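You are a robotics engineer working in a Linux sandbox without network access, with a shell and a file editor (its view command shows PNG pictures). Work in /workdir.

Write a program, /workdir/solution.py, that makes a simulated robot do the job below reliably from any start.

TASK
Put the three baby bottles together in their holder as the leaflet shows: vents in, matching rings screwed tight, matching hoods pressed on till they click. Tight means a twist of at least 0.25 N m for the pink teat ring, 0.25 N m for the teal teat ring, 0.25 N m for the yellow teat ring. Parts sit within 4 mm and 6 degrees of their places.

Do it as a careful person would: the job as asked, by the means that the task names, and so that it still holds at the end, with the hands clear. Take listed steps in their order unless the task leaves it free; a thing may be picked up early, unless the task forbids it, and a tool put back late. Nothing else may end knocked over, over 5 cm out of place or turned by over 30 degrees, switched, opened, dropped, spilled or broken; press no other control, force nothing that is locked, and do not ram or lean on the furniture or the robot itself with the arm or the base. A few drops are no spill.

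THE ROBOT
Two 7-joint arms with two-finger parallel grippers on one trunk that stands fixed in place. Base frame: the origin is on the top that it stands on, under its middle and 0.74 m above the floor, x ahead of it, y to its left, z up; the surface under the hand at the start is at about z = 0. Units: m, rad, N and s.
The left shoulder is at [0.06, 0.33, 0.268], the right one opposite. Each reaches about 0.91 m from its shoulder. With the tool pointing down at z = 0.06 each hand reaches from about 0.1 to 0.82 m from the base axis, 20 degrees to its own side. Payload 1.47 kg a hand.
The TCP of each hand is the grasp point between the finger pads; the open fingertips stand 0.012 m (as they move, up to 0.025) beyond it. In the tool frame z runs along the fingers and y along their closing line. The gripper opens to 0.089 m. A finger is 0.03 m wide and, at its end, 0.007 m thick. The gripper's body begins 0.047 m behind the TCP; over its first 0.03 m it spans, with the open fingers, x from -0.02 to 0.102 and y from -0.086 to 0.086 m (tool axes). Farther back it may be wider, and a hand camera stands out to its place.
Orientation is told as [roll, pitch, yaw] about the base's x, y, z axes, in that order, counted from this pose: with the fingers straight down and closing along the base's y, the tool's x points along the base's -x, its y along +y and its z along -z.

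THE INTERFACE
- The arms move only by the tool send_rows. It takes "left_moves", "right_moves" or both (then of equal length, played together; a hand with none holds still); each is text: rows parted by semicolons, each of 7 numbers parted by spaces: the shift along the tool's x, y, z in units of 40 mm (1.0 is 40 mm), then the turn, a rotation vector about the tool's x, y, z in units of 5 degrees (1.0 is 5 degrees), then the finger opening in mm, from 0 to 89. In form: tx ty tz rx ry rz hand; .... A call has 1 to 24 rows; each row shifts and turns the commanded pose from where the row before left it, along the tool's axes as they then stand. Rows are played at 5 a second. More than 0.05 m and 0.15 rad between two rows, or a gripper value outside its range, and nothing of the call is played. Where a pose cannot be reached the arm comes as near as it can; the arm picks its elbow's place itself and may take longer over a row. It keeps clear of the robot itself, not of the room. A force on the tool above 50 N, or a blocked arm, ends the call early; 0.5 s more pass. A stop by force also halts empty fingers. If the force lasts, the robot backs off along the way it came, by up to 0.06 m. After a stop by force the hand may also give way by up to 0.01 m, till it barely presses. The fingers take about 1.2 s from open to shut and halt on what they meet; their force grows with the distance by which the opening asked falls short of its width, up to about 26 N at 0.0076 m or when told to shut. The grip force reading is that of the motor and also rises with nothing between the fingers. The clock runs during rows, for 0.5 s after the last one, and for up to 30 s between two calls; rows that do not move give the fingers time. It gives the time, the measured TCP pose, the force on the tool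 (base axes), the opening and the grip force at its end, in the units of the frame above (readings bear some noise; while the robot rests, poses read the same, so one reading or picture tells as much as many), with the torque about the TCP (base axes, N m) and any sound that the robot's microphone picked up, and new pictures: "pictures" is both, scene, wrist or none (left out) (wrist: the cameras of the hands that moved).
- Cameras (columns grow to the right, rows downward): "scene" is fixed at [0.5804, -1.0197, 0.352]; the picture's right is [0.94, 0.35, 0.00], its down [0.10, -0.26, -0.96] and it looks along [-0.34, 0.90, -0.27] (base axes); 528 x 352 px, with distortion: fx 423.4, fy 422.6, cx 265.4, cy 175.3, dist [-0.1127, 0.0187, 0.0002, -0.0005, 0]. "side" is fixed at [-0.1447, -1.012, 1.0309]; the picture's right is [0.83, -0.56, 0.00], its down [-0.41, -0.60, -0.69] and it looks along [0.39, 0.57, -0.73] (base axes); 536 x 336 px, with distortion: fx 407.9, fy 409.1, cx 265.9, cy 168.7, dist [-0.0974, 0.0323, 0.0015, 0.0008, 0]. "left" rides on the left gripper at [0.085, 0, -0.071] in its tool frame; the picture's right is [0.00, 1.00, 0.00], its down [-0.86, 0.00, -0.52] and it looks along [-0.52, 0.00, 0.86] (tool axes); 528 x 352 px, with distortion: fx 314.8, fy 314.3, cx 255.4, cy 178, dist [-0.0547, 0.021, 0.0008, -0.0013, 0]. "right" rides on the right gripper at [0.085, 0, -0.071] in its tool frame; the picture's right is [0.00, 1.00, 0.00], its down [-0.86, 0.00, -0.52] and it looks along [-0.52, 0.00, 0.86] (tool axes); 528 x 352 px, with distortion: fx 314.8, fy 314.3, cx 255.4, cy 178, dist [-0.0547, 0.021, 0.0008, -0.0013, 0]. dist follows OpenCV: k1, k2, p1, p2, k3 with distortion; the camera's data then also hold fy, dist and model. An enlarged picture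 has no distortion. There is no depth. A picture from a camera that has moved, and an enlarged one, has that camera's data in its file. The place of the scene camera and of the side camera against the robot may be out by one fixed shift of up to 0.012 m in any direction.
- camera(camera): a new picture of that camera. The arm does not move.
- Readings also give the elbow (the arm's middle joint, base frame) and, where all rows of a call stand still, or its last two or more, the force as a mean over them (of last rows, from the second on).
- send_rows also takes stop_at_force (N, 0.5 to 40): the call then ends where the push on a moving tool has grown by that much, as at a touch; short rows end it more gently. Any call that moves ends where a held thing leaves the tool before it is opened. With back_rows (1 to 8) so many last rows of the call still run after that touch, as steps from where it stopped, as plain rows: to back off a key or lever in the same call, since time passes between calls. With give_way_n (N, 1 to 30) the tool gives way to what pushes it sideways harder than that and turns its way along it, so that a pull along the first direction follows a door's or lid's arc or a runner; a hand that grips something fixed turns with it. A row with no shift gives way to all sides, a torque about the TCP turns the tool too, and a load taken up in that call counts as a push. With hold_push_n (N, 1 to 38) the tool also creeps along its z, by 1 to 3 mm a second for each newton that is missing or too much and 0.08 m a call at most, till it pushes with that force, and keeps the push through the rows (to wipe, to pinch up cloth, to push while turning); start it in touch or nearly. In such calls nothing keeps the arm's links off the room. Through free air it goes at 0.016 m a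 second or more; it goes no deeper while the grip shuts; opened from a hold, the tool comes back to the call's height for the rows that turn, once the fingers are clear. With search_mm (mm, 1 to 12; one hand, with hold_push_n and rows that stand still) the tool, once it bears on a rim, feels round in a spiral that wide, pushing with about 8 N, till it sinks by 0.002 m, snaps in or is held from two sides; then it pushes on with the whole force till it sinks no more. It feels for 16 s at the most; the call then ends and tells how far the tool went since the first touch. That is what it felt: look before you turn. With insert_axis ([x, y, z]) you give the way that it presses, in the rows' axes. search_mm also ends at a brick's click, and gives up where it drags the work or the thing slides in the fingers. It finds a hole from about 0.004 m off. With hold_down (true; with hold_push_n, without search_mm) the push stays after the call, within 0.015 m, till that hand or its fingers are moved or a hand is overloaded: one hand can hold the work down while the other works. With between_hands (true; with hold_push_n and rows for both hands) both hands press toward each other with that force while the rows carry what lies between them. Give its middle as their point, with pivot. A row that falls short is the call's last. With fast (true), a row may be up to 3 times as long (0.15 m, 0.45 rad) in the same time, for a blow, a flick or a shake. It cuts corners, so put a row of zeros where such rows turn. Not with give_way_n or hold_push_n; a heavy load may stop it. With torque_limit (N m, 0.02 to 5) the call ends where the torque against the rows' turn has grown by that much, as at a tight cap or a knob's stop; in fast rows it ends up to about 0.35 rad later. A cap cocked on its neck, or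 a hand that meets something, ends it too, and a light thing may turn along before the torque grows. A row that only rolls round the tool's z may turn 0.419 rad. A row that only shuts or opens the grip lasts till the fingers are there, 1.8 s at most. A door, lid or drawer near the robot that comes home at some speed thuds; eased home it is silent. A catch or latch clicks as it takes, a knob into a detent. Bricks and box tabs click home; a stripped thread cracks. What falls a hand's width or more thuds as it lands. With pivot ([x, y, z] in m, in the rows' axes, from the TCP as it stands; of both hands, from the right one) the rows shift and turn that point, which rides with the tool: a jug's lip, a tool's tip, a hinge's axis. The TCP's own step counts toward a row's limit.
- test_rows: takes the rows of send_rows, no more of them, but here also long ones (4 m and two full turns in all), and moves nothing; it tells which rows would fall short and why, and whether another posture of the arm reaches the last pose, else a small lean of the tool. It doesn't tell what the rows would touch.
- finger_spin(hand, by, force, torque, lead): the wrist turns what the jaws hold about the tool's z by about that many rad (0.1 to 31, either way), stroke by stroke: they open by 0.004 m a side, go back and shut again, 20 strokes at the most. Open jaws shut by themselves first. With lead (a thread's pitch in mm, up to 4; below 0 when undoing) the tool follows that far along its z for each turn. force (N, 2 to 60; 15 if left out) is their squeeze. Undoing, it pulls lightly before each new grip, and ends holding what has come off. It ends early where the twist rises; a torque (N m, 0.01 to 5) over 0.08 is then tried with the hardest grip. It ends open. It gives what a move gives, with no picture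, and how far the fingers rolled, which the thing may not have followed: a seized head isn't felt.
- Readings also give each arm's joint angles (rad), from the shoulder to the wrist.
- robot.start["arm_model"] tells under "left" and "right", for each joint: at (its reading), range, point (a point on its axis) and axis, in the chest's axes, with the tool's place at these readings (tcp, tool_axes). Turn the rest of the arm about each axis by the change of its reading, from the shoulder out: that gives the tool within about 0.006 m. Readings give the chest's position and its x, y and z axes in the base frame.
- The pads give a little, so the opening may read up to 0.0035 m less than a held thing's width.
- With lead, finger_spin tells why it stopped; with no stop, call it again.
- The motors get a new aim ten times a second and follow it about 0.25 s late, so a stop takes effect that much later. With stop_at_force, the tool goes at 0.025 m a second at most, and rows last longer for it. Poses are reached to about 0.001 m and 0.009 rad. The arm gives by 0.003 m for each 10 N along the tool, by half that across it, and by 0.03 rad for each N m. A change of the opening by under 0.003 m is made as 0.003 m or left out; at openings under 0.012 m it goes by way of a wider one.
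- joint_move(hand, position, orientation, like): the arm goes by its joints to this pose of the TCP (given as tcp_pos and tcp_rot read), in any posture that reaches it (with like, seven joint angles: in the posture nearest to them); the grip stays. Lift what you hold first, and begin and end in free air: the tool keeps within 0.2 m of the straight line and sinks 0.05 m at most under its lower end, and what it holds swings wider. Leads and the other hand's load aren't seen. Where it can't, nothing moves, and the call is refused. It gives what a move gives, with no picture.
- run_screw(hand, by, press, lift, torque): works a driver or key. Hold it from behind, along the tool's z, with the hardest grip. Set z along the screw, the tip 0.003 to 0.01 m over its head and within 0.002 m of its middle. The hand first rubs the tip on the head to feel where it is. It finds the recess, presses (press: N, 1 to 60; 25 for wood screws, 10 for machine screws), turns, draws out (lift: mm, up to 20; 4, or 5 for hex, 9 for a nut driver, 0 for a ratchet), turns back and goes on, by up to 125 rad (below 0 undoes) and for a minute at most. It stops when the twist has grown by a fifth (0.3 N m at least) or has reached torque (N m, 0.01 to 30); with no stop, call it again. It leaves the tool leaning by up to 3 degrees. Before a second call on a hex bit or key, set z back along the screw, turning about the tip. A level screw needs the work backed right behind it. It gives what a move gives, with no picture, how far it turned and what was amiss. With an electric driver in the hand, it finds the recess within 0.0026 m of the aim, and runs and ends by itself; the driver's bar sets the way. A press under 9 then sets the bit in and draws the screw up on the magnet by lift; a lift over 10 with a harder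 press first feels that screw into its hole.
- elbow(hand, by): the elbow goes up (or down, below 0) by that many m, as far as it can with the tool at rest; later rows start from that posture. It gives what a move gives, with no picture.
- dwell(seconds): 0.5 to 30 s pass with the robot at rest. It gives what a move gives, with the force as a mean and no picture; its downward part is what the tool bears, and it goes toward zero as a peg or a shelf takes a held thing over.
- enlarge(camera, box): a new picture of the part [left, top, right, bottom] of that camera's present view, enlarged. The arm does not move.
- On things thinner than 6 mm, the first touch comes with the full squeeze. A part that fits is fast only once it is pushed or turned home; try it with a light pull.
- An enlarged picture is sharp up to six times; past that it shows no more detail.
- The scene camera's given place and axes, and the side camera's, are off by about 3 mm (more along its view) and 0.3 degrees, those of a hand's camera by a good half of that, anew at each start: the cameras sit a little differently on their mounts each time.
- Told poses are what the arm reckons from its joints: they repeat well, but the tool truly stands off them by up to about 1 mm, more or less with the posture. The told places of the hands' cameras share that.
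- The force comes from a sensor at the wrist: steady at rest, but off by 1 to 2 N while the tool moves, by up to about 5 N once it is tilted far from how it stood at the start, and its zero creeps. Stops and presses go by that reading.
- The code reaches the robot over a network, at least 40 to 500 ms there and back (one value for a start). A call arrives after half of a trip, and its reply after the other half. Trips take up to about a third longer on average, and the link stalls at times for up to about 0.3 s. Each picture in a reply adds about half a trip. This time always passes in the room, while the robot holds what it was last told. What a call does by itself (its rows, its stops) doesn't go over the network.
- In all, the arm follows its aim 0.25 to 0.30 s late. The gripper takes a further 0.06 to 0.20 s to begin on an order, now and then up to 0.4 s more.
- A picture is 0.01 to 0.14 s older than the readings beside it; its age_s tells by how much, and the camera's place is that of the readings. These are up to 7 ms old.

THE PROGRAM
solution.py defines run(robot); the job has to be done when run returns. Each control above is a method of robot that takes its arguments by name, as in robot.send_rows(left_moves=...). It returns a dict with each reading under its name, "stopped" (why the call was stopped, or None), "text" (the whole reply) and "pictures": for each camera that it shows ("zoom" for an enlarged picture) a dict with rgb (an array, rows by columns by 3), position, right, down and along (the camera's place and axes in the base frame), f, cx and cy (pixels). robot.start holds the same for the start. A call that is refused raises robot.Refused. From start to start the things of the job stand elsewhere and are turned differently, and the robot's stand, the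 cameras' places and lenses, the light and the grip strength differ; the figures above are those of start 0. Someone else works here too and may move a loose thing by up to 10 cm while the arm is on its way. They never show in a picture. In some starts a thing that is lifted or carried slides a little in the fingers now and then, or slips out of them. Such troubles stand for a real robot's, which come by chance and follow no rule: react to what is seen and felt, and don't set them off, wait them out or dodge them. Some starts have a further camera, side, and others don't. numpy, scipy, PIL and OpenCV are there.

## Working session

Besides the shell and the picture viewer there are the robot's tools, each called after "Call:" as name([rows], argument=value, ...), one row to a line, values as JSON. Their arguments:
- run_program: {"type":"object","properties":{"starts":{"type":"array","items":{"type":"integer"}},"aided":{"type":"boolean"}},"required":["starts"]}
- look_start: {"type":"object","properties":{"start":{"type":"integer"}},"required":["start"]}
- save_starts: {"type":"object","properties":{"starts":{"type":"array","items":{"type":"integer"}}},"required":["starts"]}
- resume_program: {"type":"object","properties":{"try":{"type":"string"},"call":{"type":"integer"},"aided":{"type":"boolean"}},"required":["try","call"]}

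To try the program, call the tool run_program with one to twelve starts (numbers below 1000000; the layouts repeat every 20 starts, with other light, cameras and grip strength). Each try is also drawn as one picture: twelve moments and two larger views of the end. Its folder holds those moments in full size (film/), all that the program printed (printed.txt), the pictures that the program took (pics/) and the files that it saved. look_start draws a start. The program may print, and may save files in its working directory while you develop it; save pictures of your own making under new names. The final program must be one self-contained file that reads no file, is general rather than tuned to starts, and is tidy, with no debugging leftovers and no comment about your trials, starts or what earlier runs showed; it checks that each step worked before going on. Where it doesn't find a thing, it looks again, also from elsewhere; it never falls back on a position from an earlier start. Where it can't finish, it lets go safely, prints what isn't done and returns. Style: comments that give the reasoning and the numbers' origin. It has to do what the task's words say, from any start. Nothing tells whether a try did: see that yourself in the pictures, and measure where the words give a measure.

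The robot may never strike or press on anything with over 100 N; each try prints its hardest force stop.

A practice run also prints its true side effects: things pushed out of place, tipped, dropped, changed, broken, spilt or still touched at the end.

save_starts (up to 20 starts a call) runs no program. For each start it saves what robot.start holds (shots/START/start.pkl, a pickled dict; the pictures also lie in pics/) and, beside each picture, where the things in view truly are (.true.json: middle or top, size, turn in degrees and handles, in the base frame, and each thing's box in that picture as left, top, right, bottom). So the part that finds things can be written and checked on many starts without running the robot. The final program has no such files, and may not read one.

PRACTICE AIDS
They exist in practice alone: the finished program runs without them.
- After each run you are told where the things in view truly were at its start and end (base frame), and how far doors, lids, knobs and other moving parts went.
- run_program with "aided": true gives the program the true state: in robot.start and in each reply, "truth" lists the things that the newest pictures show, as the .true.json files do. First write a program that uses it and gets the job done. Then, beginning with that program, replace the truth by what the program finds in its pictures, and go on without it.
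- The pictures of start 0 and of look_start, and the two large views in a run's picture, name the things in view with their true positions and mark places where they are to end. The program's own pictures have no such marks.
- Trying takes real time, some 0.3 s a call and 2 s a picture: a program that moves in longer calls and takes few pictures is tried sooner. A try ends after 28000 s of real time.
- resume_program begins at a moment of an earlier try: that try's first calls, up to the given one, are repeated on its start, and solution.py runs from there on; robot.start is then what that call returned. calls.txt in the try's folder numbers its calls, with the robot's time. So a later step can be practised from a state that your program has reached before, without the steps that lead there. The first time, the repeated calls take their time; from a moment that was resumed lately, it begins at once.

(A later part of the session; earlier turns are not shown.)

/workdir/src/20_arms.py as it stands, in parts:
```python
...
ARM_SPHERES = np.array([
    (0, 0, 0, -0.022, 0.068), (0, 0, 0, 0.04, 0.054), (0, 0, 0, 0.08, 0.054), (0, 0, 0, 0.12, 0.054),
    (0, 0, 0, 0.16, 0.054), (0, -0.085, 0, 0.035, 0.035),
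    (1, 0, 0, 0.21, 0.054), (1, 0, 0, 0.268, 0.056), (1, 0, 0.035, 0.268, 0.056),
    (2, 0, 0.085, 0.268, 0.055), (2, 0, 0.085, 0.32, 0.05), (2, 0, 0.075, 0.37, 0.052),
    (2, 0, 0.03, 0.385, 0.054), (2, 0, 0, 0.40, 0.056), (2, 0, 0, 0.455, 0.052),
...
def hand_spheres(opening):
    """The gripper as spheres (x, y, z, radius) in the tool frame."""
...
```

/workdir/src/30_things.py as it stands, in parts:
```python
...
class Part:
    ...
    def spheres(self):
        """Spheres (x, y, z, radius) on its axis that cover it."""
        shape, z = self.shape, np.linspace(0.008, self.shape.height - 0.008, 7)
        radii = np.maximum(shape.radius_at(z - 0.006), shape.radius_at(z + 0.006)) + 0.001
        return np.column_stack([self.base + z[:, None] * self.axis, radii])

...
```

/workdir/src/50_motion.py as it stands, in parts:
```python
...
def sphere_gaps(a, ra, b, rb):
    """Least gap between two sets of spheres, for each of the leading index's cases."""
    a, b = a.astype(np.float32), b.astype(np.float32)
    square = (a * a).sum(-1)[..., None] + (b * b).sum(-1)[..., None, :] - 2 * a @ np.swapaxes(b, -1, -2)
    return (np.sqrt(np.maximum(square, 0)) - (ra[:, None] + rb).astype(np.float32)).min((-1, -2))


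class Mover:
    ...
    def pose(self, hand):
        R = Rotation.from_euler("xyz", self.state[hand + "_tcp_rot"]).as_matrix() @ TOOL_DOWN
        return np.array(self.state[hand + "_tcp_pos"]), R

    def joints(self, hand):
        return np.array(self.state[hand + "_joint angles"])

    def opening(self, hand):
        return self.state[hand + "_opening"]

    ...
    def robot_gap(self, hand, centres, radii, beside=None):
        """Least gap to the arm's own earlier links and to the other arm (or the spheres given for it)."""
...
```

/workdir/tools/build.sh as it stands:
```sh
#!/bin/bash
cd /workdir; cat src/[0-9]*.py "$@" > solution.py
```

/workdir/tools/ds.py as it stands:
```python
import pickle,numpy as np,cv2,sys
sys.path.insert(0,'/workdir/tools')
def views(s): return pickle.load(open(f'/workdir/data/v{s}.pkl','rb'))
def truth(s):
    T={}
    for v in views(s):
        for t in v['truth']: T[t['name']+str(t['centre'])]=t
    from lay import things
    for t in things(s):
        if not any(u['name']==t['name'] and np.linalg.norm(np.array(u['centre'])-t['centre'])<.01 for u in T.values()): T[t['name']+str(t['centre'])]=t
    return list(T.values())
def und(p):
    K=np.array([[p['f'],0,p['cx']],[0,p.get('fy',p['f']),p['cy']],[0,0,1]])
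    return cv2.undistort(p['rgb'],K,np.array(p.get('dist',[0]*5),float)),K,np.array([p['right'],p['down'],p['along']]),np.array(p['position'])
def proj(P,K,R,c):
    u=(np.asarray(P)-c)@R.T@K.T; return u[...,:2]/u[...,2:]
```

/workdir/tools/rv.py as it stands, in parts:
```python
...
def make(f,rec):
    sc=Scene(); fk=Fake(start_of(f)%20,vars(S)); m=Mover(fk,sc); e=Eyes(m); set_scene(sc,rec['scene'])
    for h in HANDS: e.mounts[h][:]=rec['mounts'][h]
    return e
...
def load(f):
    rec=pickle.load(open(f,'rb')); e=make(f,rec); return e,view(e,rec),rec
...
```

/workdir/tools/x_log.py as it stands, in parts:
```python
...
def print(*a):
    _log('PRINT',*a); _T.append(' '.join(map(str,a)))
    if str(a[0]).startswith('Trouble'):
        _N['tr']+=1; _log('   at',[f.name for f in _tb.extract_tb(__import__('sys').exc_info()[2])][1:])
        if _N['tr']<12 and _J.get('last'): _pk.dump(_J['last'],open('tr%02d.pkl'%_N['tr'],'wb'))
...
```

```bash
cd /workdir && awk '/ screw /{n++} n==1' runs/024_start3/log.txt | cut -c1-215 | head -90
```

```text
 361.8    26 #236 screw pink teat ring
 361.8    28 #237     rows l 1  [0.3167, -0.2071, 0.2392] F [-0.1, 0.7, -0.1] Tz 0.01 op 0.0692  
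 365.2    28 #238     rows r 1  [0.1419, -0.6958, 0.3471] F [-0.1, 0.1, -0.3] Tz 0.01 op 0.0676  
 371.6    28 #240 approach right pink bottle lean -60 cost 1.6 at [ 0.3223 -0.2136  0.071 ]
 371.6    28 #241     rows r 1  [0.4017, -0.2921, 0.1989] F [-0.8, -0.9, -1.9] Tz -0.15 op 0.0676  
 372.5    28 #242    look 44 pink teat ring moved [ 2.3 -1.7  0. ] ev 0.94/0.96 edge 90/119 err [ 1.5 -1.2 -1.3] tilt 0/0
 372.5    28 #243     rows r 5  [0.3647, -0.255, 0.1039] F [-0.8, -0.9, -1.8] Tz -0.15 op 0.0676  
 375.2    28 #244    look 45 pink teat ring moved [-2.7  2.3  0. ] ev 0.46/0.82 edge 56/84 err [-1.2  1.1 -1.3] tilt 0/0
 375.2    28 #245     rows r 1  [0.3593, -0.2496, 0.1012] F [-1.0, -0.7, -2.1] Tz -0.15 op 0.0676  
 376.3    28 #246     rows r 3 {'stop_at_force': 5} [0.322, -0.213, 0.0722] F [-1.0, -1.1, -1.8] Tz -0.19 op 0.0676  
 379.4    28 #247     rows r 1  [0.3223, -0.2132, 0.0721] F [-0.7, -0.7, -1.6] Tz -0.12 op 0.0553  
 381.4    28 #247 approach left pink teat ring lean 0 cost 0.3 at [ 0.3162 -0.2075  0.1431]
 381.4    28 #248     rows l 1  [0.3162, -0.2071, 0.238] F [-0.1, 0.4, -0.1] Tz 0.01 op 0.0692  
 382.2    28 #249    look 46 pink teat ring moved [ 0.2 -1.3  0. ] ev 0.84/0.88 edge 145/162 err [ 0.  -0.3 -1.3] tilt 0/0
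 382.2    28 #250     rows l 2  [0.3161, -0.2084, 0.208] F [0.0, 0.2, 0.5] Tz 0.02 op 0.0692  
 383.5    29 #251    look 47 pink teat ring moved [ 0.  -0.4  0. ] ev 0.89/0.92 edge 170/189 err [ 0.1 -0.6 -1.3] tilt 0/0
 383.5    29 #252     rows l 1  [0.316, -0.2092, 0.2033] F [-0.1, 0.2, -0.2] Tz 0.02 op 0.0692  
 384.7    29 #253     rows l 3 {'stop_at_force': 5} [0.3157, -0.2087, 0.1429] F [-0.1, 0.4, 0.3] Tz 0.02 op 0.0692  
 387.8    29 #254     rows l 1  [0.3157, -0.2083, 0.1431] F [-0.3, 0.8, 0.5] Tz 0.01 op 0.0568  
 389.8    29 #255     rows l 1  [0.3157, -0.2084, 0.1431] F [-0.4, 1.2, 2.4] Tz 0.02 op 0.0568  
 390.6    29 #256     rows l 1  [0.3157, -0.2084, 0.143] F [-0.6, 1.6, 4.3] Tz 0.01 op 0.0568  
 391.5    29 #257     rows l 21 {'torque_limit': 0.08} [0.3162, -0.2083, 0.1418] F [-0.1, 4.7, 6.3] Tz 0.06 op 0.0568  
 398.4    29 #258     rows l 1  [0.3162, -0.2077, 0.1418] F [0.1, 0.3, -0.1] Tz 0.01 op 0.0688  
 400.5    29 #259     rows l 15  [0.3162, -0.2089, 0.1385] F [0.2, 0.4, 0.2] Tz 0.01 op 0.0688  
 404.1    29 #260     rows l 1  [0.3159, -0.2088, 0.1415] F [0.1, 0.3, 0.0] Tz 0.02 op 0.0688  
 405.0    29 #261     rows l 1  [0.3159, -0.2083, 0.1411] F [-0.1, 1.0, 0.6] Tz 0.01 op 0.0568  
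 407.0    29 #262     rows l 1  [0.3159, -0.2084, 0.141] F [-0.5, 1.5, 2.5] Tz 0.01 op 0.0568  
 407.8    29 #263     rows l 1  [0.3159, -0.2084, 0.141] F [-0.5, 1.8, 4.1] Tz 0.01 op 0.0568  
 408.7    29 #264     rows l 21 {'torque_limit': 0.08} [0.3165, -0.2084, 0.14] F [0.0, 3.5, 5.7] Tz 0.06 op 0.0568  
 416.0    29 #265     rows l 1  [0.3163, -0.2079, 0.1399] F [0.1, 0.4, 0.1] Tz 0.02 op 0.0688  
 417.9    29 #266     rows l 15  [0.3158, -0.209, 0.137] F [0.1, 0.5, 0.1] Tz 0.01 op 0.0688  
 421.5    29 #267     rows l 1  [0.3161, -0.2086, 0.139] F [0.2, 0.5, 0.2] Tz 0.01 op 0.0688  
 422.4    29 #268     rows l 1  [0.316, -0.2088, 0.1406] F [0.1, 0.6, 0.0] Tz 0.01 op 0.0688  
 423.2    29 #269     rows l 1  [0.316, -0.2084, 0.1406] F [0.3, 0.7, 0.5] Tz 0.01 op 0.0568  
 425.2    29 #270     rows l 1  [0.316, -0.2085, 0.1406] F [-0.2, 1.8, 3.7] Tz 0.01 op 0.0568  
 426.1    29 #271     rows l 21 {'torque_limit': 0.08} [0.3165, -0.2082, 0.1395] F [0.0, 2.5, 5.1] Tz 0.05 op 0.0568  
 434.1    29 #272     rows l 1  [0.3165, -0.2077, 0.1395] F [0.2, 0.6, 0.3] Tz 0.01 op 0.0688  
 436.2    29 #273     rows l 15  [0.3163, -0.2086, 0.1365] F [0.2, 0.7, 0.4] Tz 0.01 op 0.0688  
 439.9    29 #274     rows l 1  [0.3164, -0.2088, 0.1391] F [0.1, 0.6, 0.2] Tz 0.01 op 0.0688  
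 440.8    29 #275     rows l 1  [0.3164, -0.2085, 0.1392] F [-0.3, 1.4, 0.3] Tz 0.05 op 0.0568  
 442.8    29 #276     rows l 1  [0.3164, -0.2087, 0.1391] F [-0.4, 2.2, 3.4] Tz 0.06 op 0.0568  
 443.6    29 #277     rows l 1  [0.3164, -0.2087, 0.1391] F [-0.2, 1.8, 3.7] Tz 0.06 op 0.0568  
 444.5    29 #278     rows l 1  [0.3165, -0.2089, 0.1391] F [-1.2, 3.7, 6.4] Tz 0.05 op 0.0568  
 445.4    29 #279     rows l 21 {'torque_limit': 0.08} [0.3166, -0.2087, 0.1375] F [0.5, 3.1, 6.0] Tz 0.04 op 0.0568  
 450.2    29 #280     rows l 1  [0.3164, -0.208, 0.1374] F [0.2, 0.5, 0.2] Tz 0.02 op 0.0688  
 452.3    29 #281     rows l 15  [0.3161, -0.2089, 0.1341] F [-0.4, 0.8, 0.3] Tz -0.01 op 0.0688  
 456.0    29 #282     rows l 1  [0.3163, -0.2089, 0.1362] F [-0.1, 0.5, 0.2] Tz 0.0 op 0.0688  
 456.8    29 #283     rows l 1  [0.316, -0.2083, 0.1378] F [0.2, 0.7, 0.0] Tz 0.01 op 0.0688  
 457.7    29 #284     rows l 1  [0.316, -0.2082, 0.1379] F [-0.1, 1.3, 1.4] Tz -0.02 op 0.0568  
 459.4    29 #285     rows l 1  [0.316, -0.2083, 0.1379] F [-0.2, 1.6, 1.8] Tz 0.05 op 0.0568  
 460.3    29 #286     rows l 1  [0.3161, -0.2084, 0.1379] F [-0.5, 1.6, 4.3] Tz -0.01 op 0.0568  
 461.1    29 #287     rows l 21 {'torque_limit': 0.08} [0.3165, -0.2077, 0.1368] F [0.4, -0.1, 0.4] Tz -0.1 op 0.0568 stopped in row 18 (left hand): the torque grew by the amount asked; the commanded pose is now the
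 465.2    29 #288     rows l 5 {'torque_limit': 0.08} [0.3165, -0.2076, 0.1367] F [0.6, -0.2, 0.6] Tz -0.18 op 0.0568 stopped in row 2 (left hand): the torque grew by the amount asked; the commanded pose is now the 
 466.2    29 #289     rows l 5 {'torque_limit': 0.08} [0.3169, -0.2075, 0.1369] F [-0.5, 1.4, 0.7] Tz -0.17 op 0.0568 stopped in row 2 (left hand): the torque grew by the amount asked; the commanded pose is now the 
 467.2    29 #290     rows l 5 {'torque_limit': 0.08} [0.3167, -0.2075, 0.1369] F [-0.2, 0.2, 0.5] Tz -0.37 op 0.0568 stopped in row 2 (left hand): the torque grew by the amount asked; the commanded pose is now the 
 468.1    29 #291     rows l 5 {'torque_limit': 0.08} [0.3171, -0.2072, 0.1369] F [0.4, 0.3, 0.4] Tz -0.26 op 0.0568 stopped in row 2 (left hand): the torque grew by the amount asked; the commanded pose is now the m
 469.1    29 #292     rows l 4 {'torque_limit': 0.08} [0.3174, -0.207, 0.1369] F [-0.1, 0.6, 0.7] Tz -0.33 op 0.0568 stopped in row 2 (left hand): the torque grew by the amount asked; the commanded pose is now the m
 470.1    29 #293     rows l 4 {'torque_limit': 0.08} [0.3175, -0.2068, 0.137] F [0.2, 0.3, 0.0] Tz -0.3 op 0.0568 stopped in row 2 (left hand): the torque grew by the amount asked; the commanded pose is now the mea
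 471.1    29 #294     rows l 4 {'torque_limit': 0.08} [0.3176, -0.2067, 0.137] F [-0.3, 1.0, 0.6] Tz -0.25 op 0.0568 stopped in row 2 (left hand): the torque grew by the amount asked; the commanded pose is now the m
 472.1    29 #295     rows l 4 {'torque_limit': 0.08} [0.3176, -0.2066, 0.137] F [0.8, -0.4, 0.2] Tz -0.24 op 0.0568 stopped in row 2 (left hand): the torque grew by the amount asked; the commanded pose is now the m
 473.1    29 #296     rows l 3 {'torque_limit': 0.08} [0.3175, -0.2065, 0.137] F [-0.1, 0.3, 0.3] Tz -0.2 op 0.0564 stopped in row 2 (left hand): the torque grew by the amount asked; the commanded pose is now the me
 474.1    29 #297     rows l 3 {'torque_limit': 0.08} [0.3175, -0.2065, 0.137] F [-0.3, 0.5, 0.8] Tz -0.15 op 0.0564 stopped in row 2 (left hand): the torque grew by the amount asked; the commanded pose is now the m
 475.0    29 #298     rows l 3 {'torque_limit': 0.08} [0.3176, -0.2063, 0.1371] F [-0.7, 1.2, 1.3] Tz -0.17 op 0.056 stopped in row 2 (left hand): the torque grew by the amount asked; the commanded pose is now the m
 476.0    29 #299     rows l 3 {'torque_limit': 0.08} [0.3177, -0.2063, 0.1371] F [-0.7, 0.1, 0.3] Tz -0.17 op 0.056 stopped in row 2 (left hand): the torque grew by the amount asked; the commanded pose is now the m
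 476.9    29 #300     rows l 3 {'torque_limit': 0.08} [0.3179, -0.2062, 0.1371] F [-0.7, 0.6, 0.4] Tz -0.22 op 0.056 stopped in row 2 (left hand): the torque grew by the amount asked; the commanded pose is now the m
 477.9    29 #301     rows l 3 {'torque_limit': 0.08} [0.318, -0.2062, 0.1371] F [-0.5, 0.7, 0.1] Tz -0.24 op 0.056 stopped in row 2 (left hand): the torque grew by the amount asked; the commanded pose is now the me
 478.9    29 #302     rows l 2 {'torque_limit': 0.08} [0.3181, -0.2062, 0.1371] F [-0.4, 0.9, 0.5] Tz -0.4 op 0.056 stopped in row 2 (left hand): the torque grew by the amount asked; the commanded pose is now the me
 479.9    29 #303     rows l 2 {'torque_limit': 0.08} [0.3182, -0.2062, 0.1371] F [0.4, 0.2, 0.9] Tz -0.15 op 0.056 stopped in row 2 (left hand): the torque grew by the amount asked; the commanded pose is now the me
 480.9    29 #304     rows l 2 {'torque_limit': 0.08} [0.3183, -0.2061, 0.1371] F [0.5, -0.3, 0.1] Tz 0.07 op 0.056 stopped in row 2 (left hand): the torque grew by the amount asked; the commanded pose is now the me
 481.9    29 #305     rows l 2 {'torque_limit': 0.08} [0.3183, -0.2061, 0.1371] F [0.2, 0.7, 1.3] Tz 0.02 op 0.056 stopped in row 2 (left hand): the torque grew by the amount asked; the commanded pose is now the mea
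 482.8    29 #306     rows l 1  [0.3183, -0.2061, 0.1371] F [0.1, 0.5, 0.1] Tz 0.02 op 0.0692  
 483.8    29 #307     rows l 14  [0.3117, -0.2071, 0.1376] F [0.0, 0.7, 0.3] Tz 0.01 op 0.0692  
 487.3    29 #308     rows l 1  [0.3149, -0.2078, 0.138] F [0.3, 0.5, 0.5] Tz 0.02 op 0.0692  
 488.2    29 #309     rows l 1  [0.3149, -0.208, 0.1384] F [-0.3, 1.3, 1.1] Tz 0.15 op 0.0564  
 490.1    29 #310     rows l 1  [0.315, -0.2081, 0.1383] F [-0.2, 1.3, 2.3] Tz 0.14 op 0.0564  
 491.1    29 #311     rows l 1  [0.315, -0.2083, 0.1382] F [-0.7, 1.3, 5.0] Tz 0.1 op 0.0564  
 491.9    29 #312     rows l 21 {'torque_limit': 0.08} [0.315, -0.2081, 0.1382] F [0.4, 0.1, 1.0] Tz -0.09 op 0.0564 stopped in row 2 (left hand): the torque grew by the amount asked; the commanded pose is now the m
 492.8    29 #313     rows l 1  [0.315, -0.2081, 0.1381] F [0.1, 0.7, 0.3] Tz 0.02 op 0.0684  
 494.0    29 #314     rows l 1  [0.315, -0.2082, 0.1382] F [0.3, 0.6, -0.1] Tz 0.02 op 0.0684  
 494.9    29 #315     rows l 1  [0.3164, -0.2089, 0.1383] F [0.2, 0.7, 0.2] Tz 0.02 op 0.0684  
 495.7    29 #316     rows l 1  [0.3163, -0.2084, 0.1384] F [0.1, 1.2, 1.3] Tz 0.02 op 0.0564  
 497.7    29 #317     rows l 1  [0.3163, -0.2084, 0.1384] F [0.2, 1.8, 1.0] Tz -0.04 op 0.0564  
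 498.9    29 #318     rows l 1  [0.3163, -0.2086, 0.1383] F [-0.9, 2.9, 6.5] Tz 0.08 op 0.0564  
 499.8    29 #319     rows l 21 {'torque_limit': 0.08} [0.3162, -0.2085, 0.1382] F [0.0, -0.1, 1.3] Tz -0.13 op 0.0564 stopped in row 2 (left hand): the torque grew by the amount asked; the commanded pose is now the
 500.7    29 #320     rows l 1  [0.3163, -0.2086, 0.1381] F [0.0, 0.6, 0.4] Tz 0.01 op 0.0688  
 501.7    29 #321     rows l 1  [0.3163, -0.2087, 0.1382] F [0.1, 0.7, 0.0] Tz 0.01 op 0.0688  
 502.6    29 #322     rows l 1  [0.3163, -0.2087, 0.1382] F [0.3, 0.4, 0.2] Tz 0.01 op 0.0688  
 503.4    29 #323     rows l 1  [0.3164, -0.2088, 0.1383] F [0.6, -0.4, 0.5] Tz -0.04 op 0.0564  
 505.4    29 #324     rows l 1  [0.3163, -0.2089, 0.1383] F [-0.7, 1.4, 2.8] Tz 0.14 op 0.0564  
 506.3    29 #325     rows l 1  [0.3163, -0.209, 0.1382] F [-0.4, 2.1, 3.4] Tz 0.03 op 0.0564  
```

```bash
cd /workdir && grep -v "    rows" runs/024_start4/log.txt | cut -c1-200 | sed -n '/put .*blue vent/,$p' | grep -v "   look\|   load" | head -60; ls runs/024_start4/*.pkl | grep -v "/v0"
```

```text
 416.6    41 #199 put right blue vent lean -60 cost 1.2 at [ 0.3366 -0.0655  0.1537] pink
 436.4    42 #212 pick left blue vent lean -50 cost 0.5 at [ 0.4763 -0.0516  0.035 ] 
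 450.3    42 #217 approach left blue vent lean -50 cost 0.5 at [ 0.4763 -0.0516  0.035 ]
 463.8    42 #225 put left blue vent lean -50 cost 0.8 at [ 0.2477 -0.0603  0.1553] teal
 483.2    47 #237 pick left blue vent lean -60 cost 1.2 at [0.5232 0.1652 0.0359] 
 495.1    47 #240 approach left blue vent lean -60 cost 1.2 at [0.5232 0.1652 0.0359]
 510.7    47 #250 put left blue vent lean -60 cost 1.2 at [ 0.1628 -0.0433  0.1537] yellow
 530.7    48 #262 pick right pink teat ring lean 0 cost 0.1 at [ 0.3623 -0.5007  0.0246] 
 542.0    48 #266 approach right pink teat ring lean 0 cost 0.1 at [ 0.3623 -0.5007  0.0246]
 554.8    48 #274 put right pink teat ring lean 0 cost 0.1 at [ 0.3274 -0.0716  0.1431] pink
 558.6    48 #277 PRINT Trouble: the blue vent is not in its place.
 558.6    48 #277    at ['step', 'deliver', 'g', 'put', '_lk', 'look']
 560.3    49 #278 put right pink teat ring lean 0 cost 0.1 at [0.2898 0.125  0.0243] 
 576.4    49 #289 survey
 694.3    57 #343     JM left off 0.76 None None [ 0.01  0.33  0.61  1.61 -0.22  1.24  0.67] [-0.22 -1.82  0.59  2.53  0.13  1.66  0.3 ] [ 0.54 -1.28  0.58  2.51 -0.33  1.76  1.04] other [-1.3  -0.35 
 740.1    58 #365   surveyed 30 unseen ['pink bottle'] {'pink': 0, 'teal': 2, 'yellow': 2} ['pink', 'teal', 'yellow']
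 740.1    58 #365   err [ 1.  -0.3] dyaw 0.5 ['[ 0.9 -0.3 -0. ] tilt 0/0', '[ 0.7  0.1 -0. ] tilt 0/0', '[0.9 0.7 0.2] tilt 13/12', '[ 0.9 -0.3 -0.5] tilt 0/0', '[ 0.7  0.1 -0.5] tilt 0/0', '[-0.4  0.
 740.1    58 #365 PRINT Trouble: a part for the pink bottle is missing.
 740.1    58 #365    at ['step']
 740.1    58 #365 survey
 883.4    62 #432     JM right off 1.86 None None [-0.15  0.11  0.63  1.85 -0.12  1.19  1.3 ] [ 0.44 -1.71  0.57  2.56  0.44  0.62  1.33] [ 1.34 -0.65  0.68  2.14  1.94 -1.24 -0.42] other [-1.3  -0.35
 888.0    62 #433     JM right off 0.78 None None [ 1.34 -0.65  0.68  2.14  1.94 -1.24 -0.42] [ 1.34 -1.2   0.42  2.54  1.66 -0.28 -0.06] [ 2.13 -0.97  0.17  2.52  1.4  -0.94 -0.12] other [-1.3  -0.35
 890.2    63 #434     JM right off 0.51 None None [ 2.13 -0.97  0.17  2.52  1.4  -0.94 -0.12] [ 1.62 -1.4   0.19  2.76  1.32 -0.08 -0.15] [ 2.13 -1.28  0.11  2.66  1.55 -0.56 -0.57] other [-1.3  -0.35
 899.2    63 #439   surveyed 27 unseen ['pink bottle'] {'pink': 0, 'teal': 2, 'yellow': 2} ['pink', 'teal', 'yellow']
 899.2    63 #439   err [0.7 0.3] dyaw 0.5 ['[ 0.9  0.1 -0. ] tilt 0/0', '[ 0.4  0.5 -0. ] tilt 0/0', '[1.6 1.2 0.5] tilt 14/12', '[ 0.9  0.1 -0.5] tilt 0/0', '[ 0.4  0.5 -0.5] tilt 0/0', '[-0.1  1.  
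 899.2    63 #439 PRINT Trouble: a part for the pink bottle is missing.
 899.2    63 #439    at ['step']
 899.2    63 #439 survey
1006.1    67 #488     JM left off 0.50 None None [-0.01  0.33  0.64  1.61 -0.23  1.24  0.67] [-0.12 -1.6   0.51  2.58 -0.    1.5   0.41] [ 0.38 -1.33  0.44  2.55 -0.35  1.6   0.87] other [-1.29 -0.35 
1050.7    68 #510   surveyed 27 unseen ['pink bottle'] {'pink': 0, 'teal': 2, 'yellow': 2} ['pink', 'teal', 'yellow']
1050.7    68 #510   err [1.2 0.3] dyaw 0.4 ['[ 0.9  0.5 -0. ] tilt 0/0', '[ 0.4  0.9 -0. ] tilt 0/0', '[2.4 1.7 1.6] tilt 15/12', '[ 0.9  0.5 -0.5] tilt 0/0', '[ 0.4  0.9 -0.5] tilt 0/0', '[-0.1  1.1 
1050.7    68 #510 PRINT Trouble: a part for the pink bottle is missing.
1050.7    68 #510    at ['step']
1050.7    68 #510 survey
1102.2    68 #533   surveyed 9 unseen ['pink bottle'] {'pink': 0, 'teal': 2, 'yellow': 2} ['pink', 'teal', 'yellow']
1102.2    68 #533   err [1.2 0.3] dyaw 0.4 ['[ 0.9  0.5 -0. ] tilt 0/0', '[ 0.4  0.9 -0. ] tilt 0/0', '[2.4 1.7 1.6] tilt 15/12', '[ 0.9  0.5 -0.5] tilt 0/0', '[ 0.4  0.9 -0.5] tilt 0/0', '[-0.1  1.1 
1102.2    68 #533 Traceback (most recent call last):
  File "solution.py", line 2069, in run
    try: job.work(); job.finish()
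         ~~~~~~~~^^
  File "solution.py", line 1696, in work
    self.eyes.survey()
    ~~~~~~~~~~~~~~~~^^
  File "solution.py", line 2034, in _sv
    try: _survey(self)
         ~~~~~~~^^^^^^
  File "solution.py", line 1251, in survey
    views += self.look_from(hand, [np.array(place) * [1, side, 1]], [along])
             ~~~~~~~~~~~~~~^^^^^^^^^^^^^^^^^^^^^^^^^^^^^^^^^^^^^^^^^^^^^^^^^
  File "solution.py", line 1223, in look_from
    return [self.view(hand)] if any(mover.travel(hand, q[i]) for i in [i for i in np.argsort(cost) if clear[i]][:3]) else []
            ~~~~~~~~~^^^^^^
  File "solution.py", line 2048, in _vw
    v=_view(self,hand,depth); _J['view']=v
  File "solution.py", line 1176, in view
    view = View(mover.robot.camera(camera=hand)["pictures"][hand], p, R, self.mounts[hand])
                ~~~~~~~~~~~~~~~~~~^^^^^^^^^^^^^
  File "solution.py", line 2010, in f
    if _J['job'].mover.state['t']>TMAX or _N['tr']>TRMAX: raise RuntimeError('dev limit')
                                                          ^^^^^^^^^^^^^^^^^^^^^^^^^^^^^^^
runs/024_start4/sv02.pkl
runs/024_start4/sv03.pkl
runs/024_start4/sv04.pkl
runs/024_start4/sv05.pkl
runs/024_start4/sv06.pkl
runs/024_start4/tr01.pkl
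runs/024_start4/tr02.pkl
runs/024_start4/tr03.pkl
runs/024_start4/tr04.pkl
runs/024_start4/tr05.pkl
```

```bash
cd /workdir && grep -v "   look\|   load" runs/024_start15/log.txt | cut -c1-230 | grep -B8 -A2 "out of reach" | head -50; cat tools/fake.py; cat tools/pl.py | head -70
```

```text
 588.2    52 #327 push left blue vent lean -87 cost 3.3 at [0.2768 0.2627 0.0433] 
 599.2    52 #330     rows l 1  [0.1423, 0.6956, 0.3474] F [-0.8, 0.5, -0.2] Tz 0.0 op 0.0124  
 605.6    52 #332 approach left blue vent lean -87 cost 3.3 at [0.2768 0.2627 0.0433]
 605.6    52 #333     rows l 1  [0.2382, 0.2979, 0.1687] F [-1.1, 0.2, 0.0] Tz 0.05 op 0.0124  
 606.4    52 #335     rows l 3  [0.2517, 0.2847, 0.0997] F [-1.3, -0.4, 0.3] Tz 0.08 op 0.0124  
 607.8    52 #337     rows l 1  [0.252, 0.2839, 0.0987] F [-1.3, -0.2, 0.3] Tz 0.08 op 0.0124  
 608.9    52 #338     rows l 1  [0.2521, 0.2838, 0.0988] F [-1.2, 0.1, 0.4] Tz 0.06 op 0.0124  
 609.7    52 #339     rows l 1  [0.2521, 0.2839, 0.0988] F [-1.3, 0.0, 0.2] Tz 0.08 op 0.0124  
 610.5    52 #339 PRINT Trouble: the left hand did not get there: out of reach.
 610.5    52 #339    at ['step', 'g', 'push', 'g', 'approach', 'slide']
 610.5    52 #340     rows l 1  [0.2526, 0.2848, 0.099] F [-1.1, 0.1, 0.2] Tz 0.05 op 0.0124  
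--
 660.3    59 #364 push left blue vent lean -87 cost 2.9 at [0.2769 0.2629 0.0429] 
 671.2    59 #367     rows l 1  [0.1414, 0.6955, 0.3475] F [-0.6, 0.6, -0.4] Tz 0.0 op 0.0124  
 676.8    59 #369 approach left blue vent lean -87 cost 2.9 at [0.2769 0.2629 0.0429]
 676.8    59 #370     rows l 1  [0.2382, 0.2976, 0.169] F [-1.1, 0.2, -0.1] Tz 0.05 op 0.0124  
 677.6    59 #372     rows l 3  [0.2522, 0.2843, 0.0997] F [-1.1, 0.1, 0.0] Tz 0.06 op 0.0124  
 679.0    59 #374     rows l 1  [0.2524, 0.2835, 0.0985] F [-0.8, 0.0, 0.0] Tz 0.05 op 0.0124  
 680.1    59 #375     rows l 1  [0.2524, 0.2834, 0.0987] F [-0.8, 0.1, -0.1] Tz 0.05 op 0.0124  
 681.0    59 #376     rows l 1  [0.2524, 0.2834, 0.0986] F [-0.9, 0.0, -0.2] Tz 0.06 op 0.0124  
 681.8    59 #376 PRINT Trouble: the left hand did not get there: out of reach.
 681.8    59 #376    at ['step', 'g', 'push', 'g', 'approach', 'slide']
 681.8    59 #377     rows l 1  [0.252, 0.2848, 0.0987] F [-0.8, 0.0, -0.2] Tz 0.05 op 0.0124  
"kinematic stand-in for the robot: no pictures, no physics"
import pickle,numpy as np,time
from scipy.spatial.transform import Rotation
class Fake:
    class Refused(Exception): pass
    def __init__(s,n,G):
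        s.start=pickle.load(open(f'/workdir/shots/{n}/start.pkl','rb')); s.st={k:v for k,v in s.start.items() if k!='pictures'}; s.G=G; s.n=0
        s.arms={h:G['Arm'](s.start['arm_model'][h],np.array(s.start['chest position'])) for h in('left','right')}
    def set(s,h,q):
        p,R=s.arms[h].pose(np.array(q)); s.st=dict(s.st); s.st[h+'_joint angles']=list(q); s.st[h+'_tcp_pos']=p.tolist(); s.st[h+'_tcp_rot']=Rotation.from_matrix(R@s.G['TOOL_DOWN']).as_euler('xyz').tolist(); s.n+=1; return s.st
    def joint_move(s,hand,position,orientation,like): return s.set(hand,like)
    def camera(s,camera): return dict(pictures={camera:None},truth=[dict(name='vent stand',centre=[.42,.15,.05],yaw=-90)])
"offline test of the planner on perceived layouts (kinematic fake)"
import sys,time,pickle,os; sys.path.insert(0,'/workdir/tools'); sys.path.insert(0,'/workdir')
import ds, solution as S
from solution import *
from fake import Fake
def scene_of(s):
    f=f'/workdir/data/scene{s}.pkl'; sc=Scene()
    if not os.path.exists(f):
        fk=Fake(s,vars(S)); m=Mover(fk,sc); e=Eyes(m); V=[]
        for v in ds.views(s):
            m.state=v['state']; fk.camera=lambda camera:dict(pictures={camera:v['pic']}); V.append(e.view(v['hand']))
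        e.find_fixtures(V); find_parts(V,sc.parts,sc.things())
        fit(V,[t for t in sc.things() if t is not sc.leaflet],sc.things(),reaches=(.008,.006,.005,.004,.003,.003),calibrate=True)
        pickle.dump(([(p.base,p.axis,p.seen) for p in sc.parts],[(x.base,x.yaw) for x in(sc.holder,sc.stand,sc.leaflet)]),open(f,'wb'))
    P,F=pickle.load(open(f,'rb'))
    for p,(b,a,seen) in zip(sc.parts,P): p.base,p.axis,p.seen=b,a,seen; assert seen
    sc.holder,sc.stand,sc.leaflet=Holder(*F[0]),Stand(*F[1]),Leaflet(*F[2]); sc.holder.order=list(COLOURS)
    return sc
def lean(w): return round(np.degrees(np.arctan2(w.hold.axis[0],-w.hold.axis[2])))
def go(m,ways,loaded=False):
    m.use(ways[0].hand)
    for k,w in enumerate(ways[:4]):
        if m.travel(w.hand,w.q_lifted if loaded else w.q[-1]): return w,'*'*k
    return ways[0],'NOROUTE'
if __name__=='__main__':
  for s in map(int,sys.argv[1:]):
    sc=scene_of(s); fk=Fake(s,vars(S)); m=Mover(fk,sc); m.use('left'); m.use('right'); t0=time.time(); o='%2d '%s
    def put(h,q,op): fk.set(h,q); fk.st[h+'_opening']=op; m.state=fk.st
    for shape in SHAPES[:int(os.environ.get('NS',4))]:
        o+='\n    '+shape.name[:4]+' '; t1=time.time()
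        for _ in range(6):
            todo=[(p,c) for p in sc.loose() if p.shape is shape for c in COLOURS if p.colour in('blue',c) and len(sc.stacks[c])==SHAPES.index(shape)]
            if not todo: break
            pl=Planner(m); seats={c:sc.seat(p,c) for p,c in todo}; plan=None
            for p,c in todo:
                plan=pl.transfer(p,p,seats[c],[sc.holder,*sc.stacks[c]])
                if plan: break
            direct=bool(plan)
            if not plan:
                for p,c in todo:
                    plan=pl.detour(p,seats[c],[sc.holder,*sc.stacks[c]])
                    if plan: break
            if not plan:
                W=pl.pushing(p,seats[c],[sc.holder,*sc.stacks[c]])
                if W:
                    w=W[0]; o+=' | PUSH %s%d z%.3f c%.1f n%d %s up%.0f'%(w.hand[0].upper(),lean(w),w.hold.z,w.cost-.6,len(W),w.lift[-1][:2].round(2),np.degrees(angle_between(w.R[:,2],-UP))); p.base=p.base+w.lift[-1]*[1,1,0]; continue
            if not plan: plan=pl.detour(p,seats[c],[sc.holder,*sc.stacks[c]],Hold.by_tube); o+=' TUBE'
            if not plan: o+=' FAIL %s'%p; p.put(seats[c]); sc.stacks[c].append(p); continue
            h=plan[0][0].hand; put(h,m.joints(h),plan[0][0].opening)
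            a,r1=go(m,plan[0]); put(h,a.q_lifted,a.hold.width); m.load[h]=a.hold; p.seen=False
            b,r2=go(m,plan[1],True); m.load[h]=None; put(h,b.q[-1],b.opening); p.put(seats[c] if direct else b.part)
            o+=' | %s%s %s%d %.1f%s %.1f%s%s'%('' if direct else 'DETOUR ',c[0],h[0].upper(),lean(a),a.cost,r1,b.cost,r2,' dog' if len(a.lift)>2 else '')
            if not direct: continue
            sc.stacks[c].append(p)
            if shape is RING:
                p.base[2]=.1155; plans=Planner(m).screwing(sc.stacks[c]); ok='NOPLAN'
                for k,(cost,w,L,st) in enumerate(plans[:6]):
                    m.use(w.hand); put(w.hand,m.joints(w.hand),w.opening); put(st.hand,m.joints(st.hand),st.opening); ok='NOROUTE'
                    if m.travel(w.hand,w.q[-1]) and m.travel(st.hand,st.q[-1]): ok='%s%d/%d L%.2f c%.1f n%d'%(w.hand[0].upper(),lean(w),lean(st),L,cost,len(plans))+'*'*k; break
                o+=' [%s]'%ok
                if plans and not m.park(st.hand): o+='NOPARK'
                p.base[2]=.1135
            if shape is HOOD:
                W=Planner(m).pressing(sc.stacks[c]); o+=' [%s]'%(W and '%s%d'%(W[0].hand[0].upper(),lean(W[0])))
        o+='  t%.0f'%(time.time()-t1)
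    print(o,'calls',fk.n,flush=True)
```

```bash
cd /workdir && tools/build.sh && cat > /tmp/g15.py <<'EOF'
import sys; sys.path.insert(0,'/workdir/tools')
from rv import *
import glob
for f in sorted(glob.glob('runs/024_start15/tr0*.pkl')):
    rec=pickle.load(open(f,'rb')); e=make(f,rec); m=e.mover; m.state=rec['state']; h=rec['hand']
    q=m.joints(h); c,r=m.arms[h].spheres(q,hand_spheres(m.opening(h)))
    link=np.append(m.arms[h].link,np.full(len(r)-len(ARM_SPHERES),8))
    out=[]
    for a in range(3,9):
        for b in range(0,a-2):
            out.append((float(sphere_gaps(c[:,link==a],r[link==a],c[:,link==b],r[link==b])[0]),a,b))
    print(f,h,q,m.pose(h)[0],m.robot_gap(h,c,r),[(round(g,3),a,b) for g,a,b in sorted(out)[:4]])
print(m.arms['left'].limits)
EOF
OMP_NUM_THREADS=1 python /tmp/g15.py; grep -h -i "short\|self\|itself" runs/024_start15/calls.txt | head -5; cat runs/024_start15/printed.txt | cut -c1-900
```

```text
runs/024_start15/tr01.pkl left [ 0.927 -1.082 -0.686  3.082  2.33  -0.602 -1.061] [0.2517 0.2847 0.0997] [0.023] [(0.011, 6, 1), (0.018, 5, 1), (0.032, 7, 1), (0.038, 8, 1)]
runs/024_start15/tr02.pkl left [ 0.909 -1.051 -0.681  3.072  2.363 -0.581 -1.093] [0.2522 0.2843 0.0997] [0.0236] [(0.012, 6, 1), (0.023, 5, 1), (0.032, 7, 1), (0.039, 8, 1)]
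[[-3.0543  3.0543]
 [-2.0246  2.0595]
 [-3.0543  3.0543]
 [-0.0524  3.1591]
 [-3.0543  3.0543]
 [-1.6581  3.1067]
 [-3.0543  3.0543]]
t=1101 cpu=84 calls=621 pics=151 the left hand did not get there: out of reach. | the left hand did not get there: out of reach. |                                             ^^^^^^^^^^^^^^^^^^^^^^^^^^^^^^^
RuntimeError: dev limit
```

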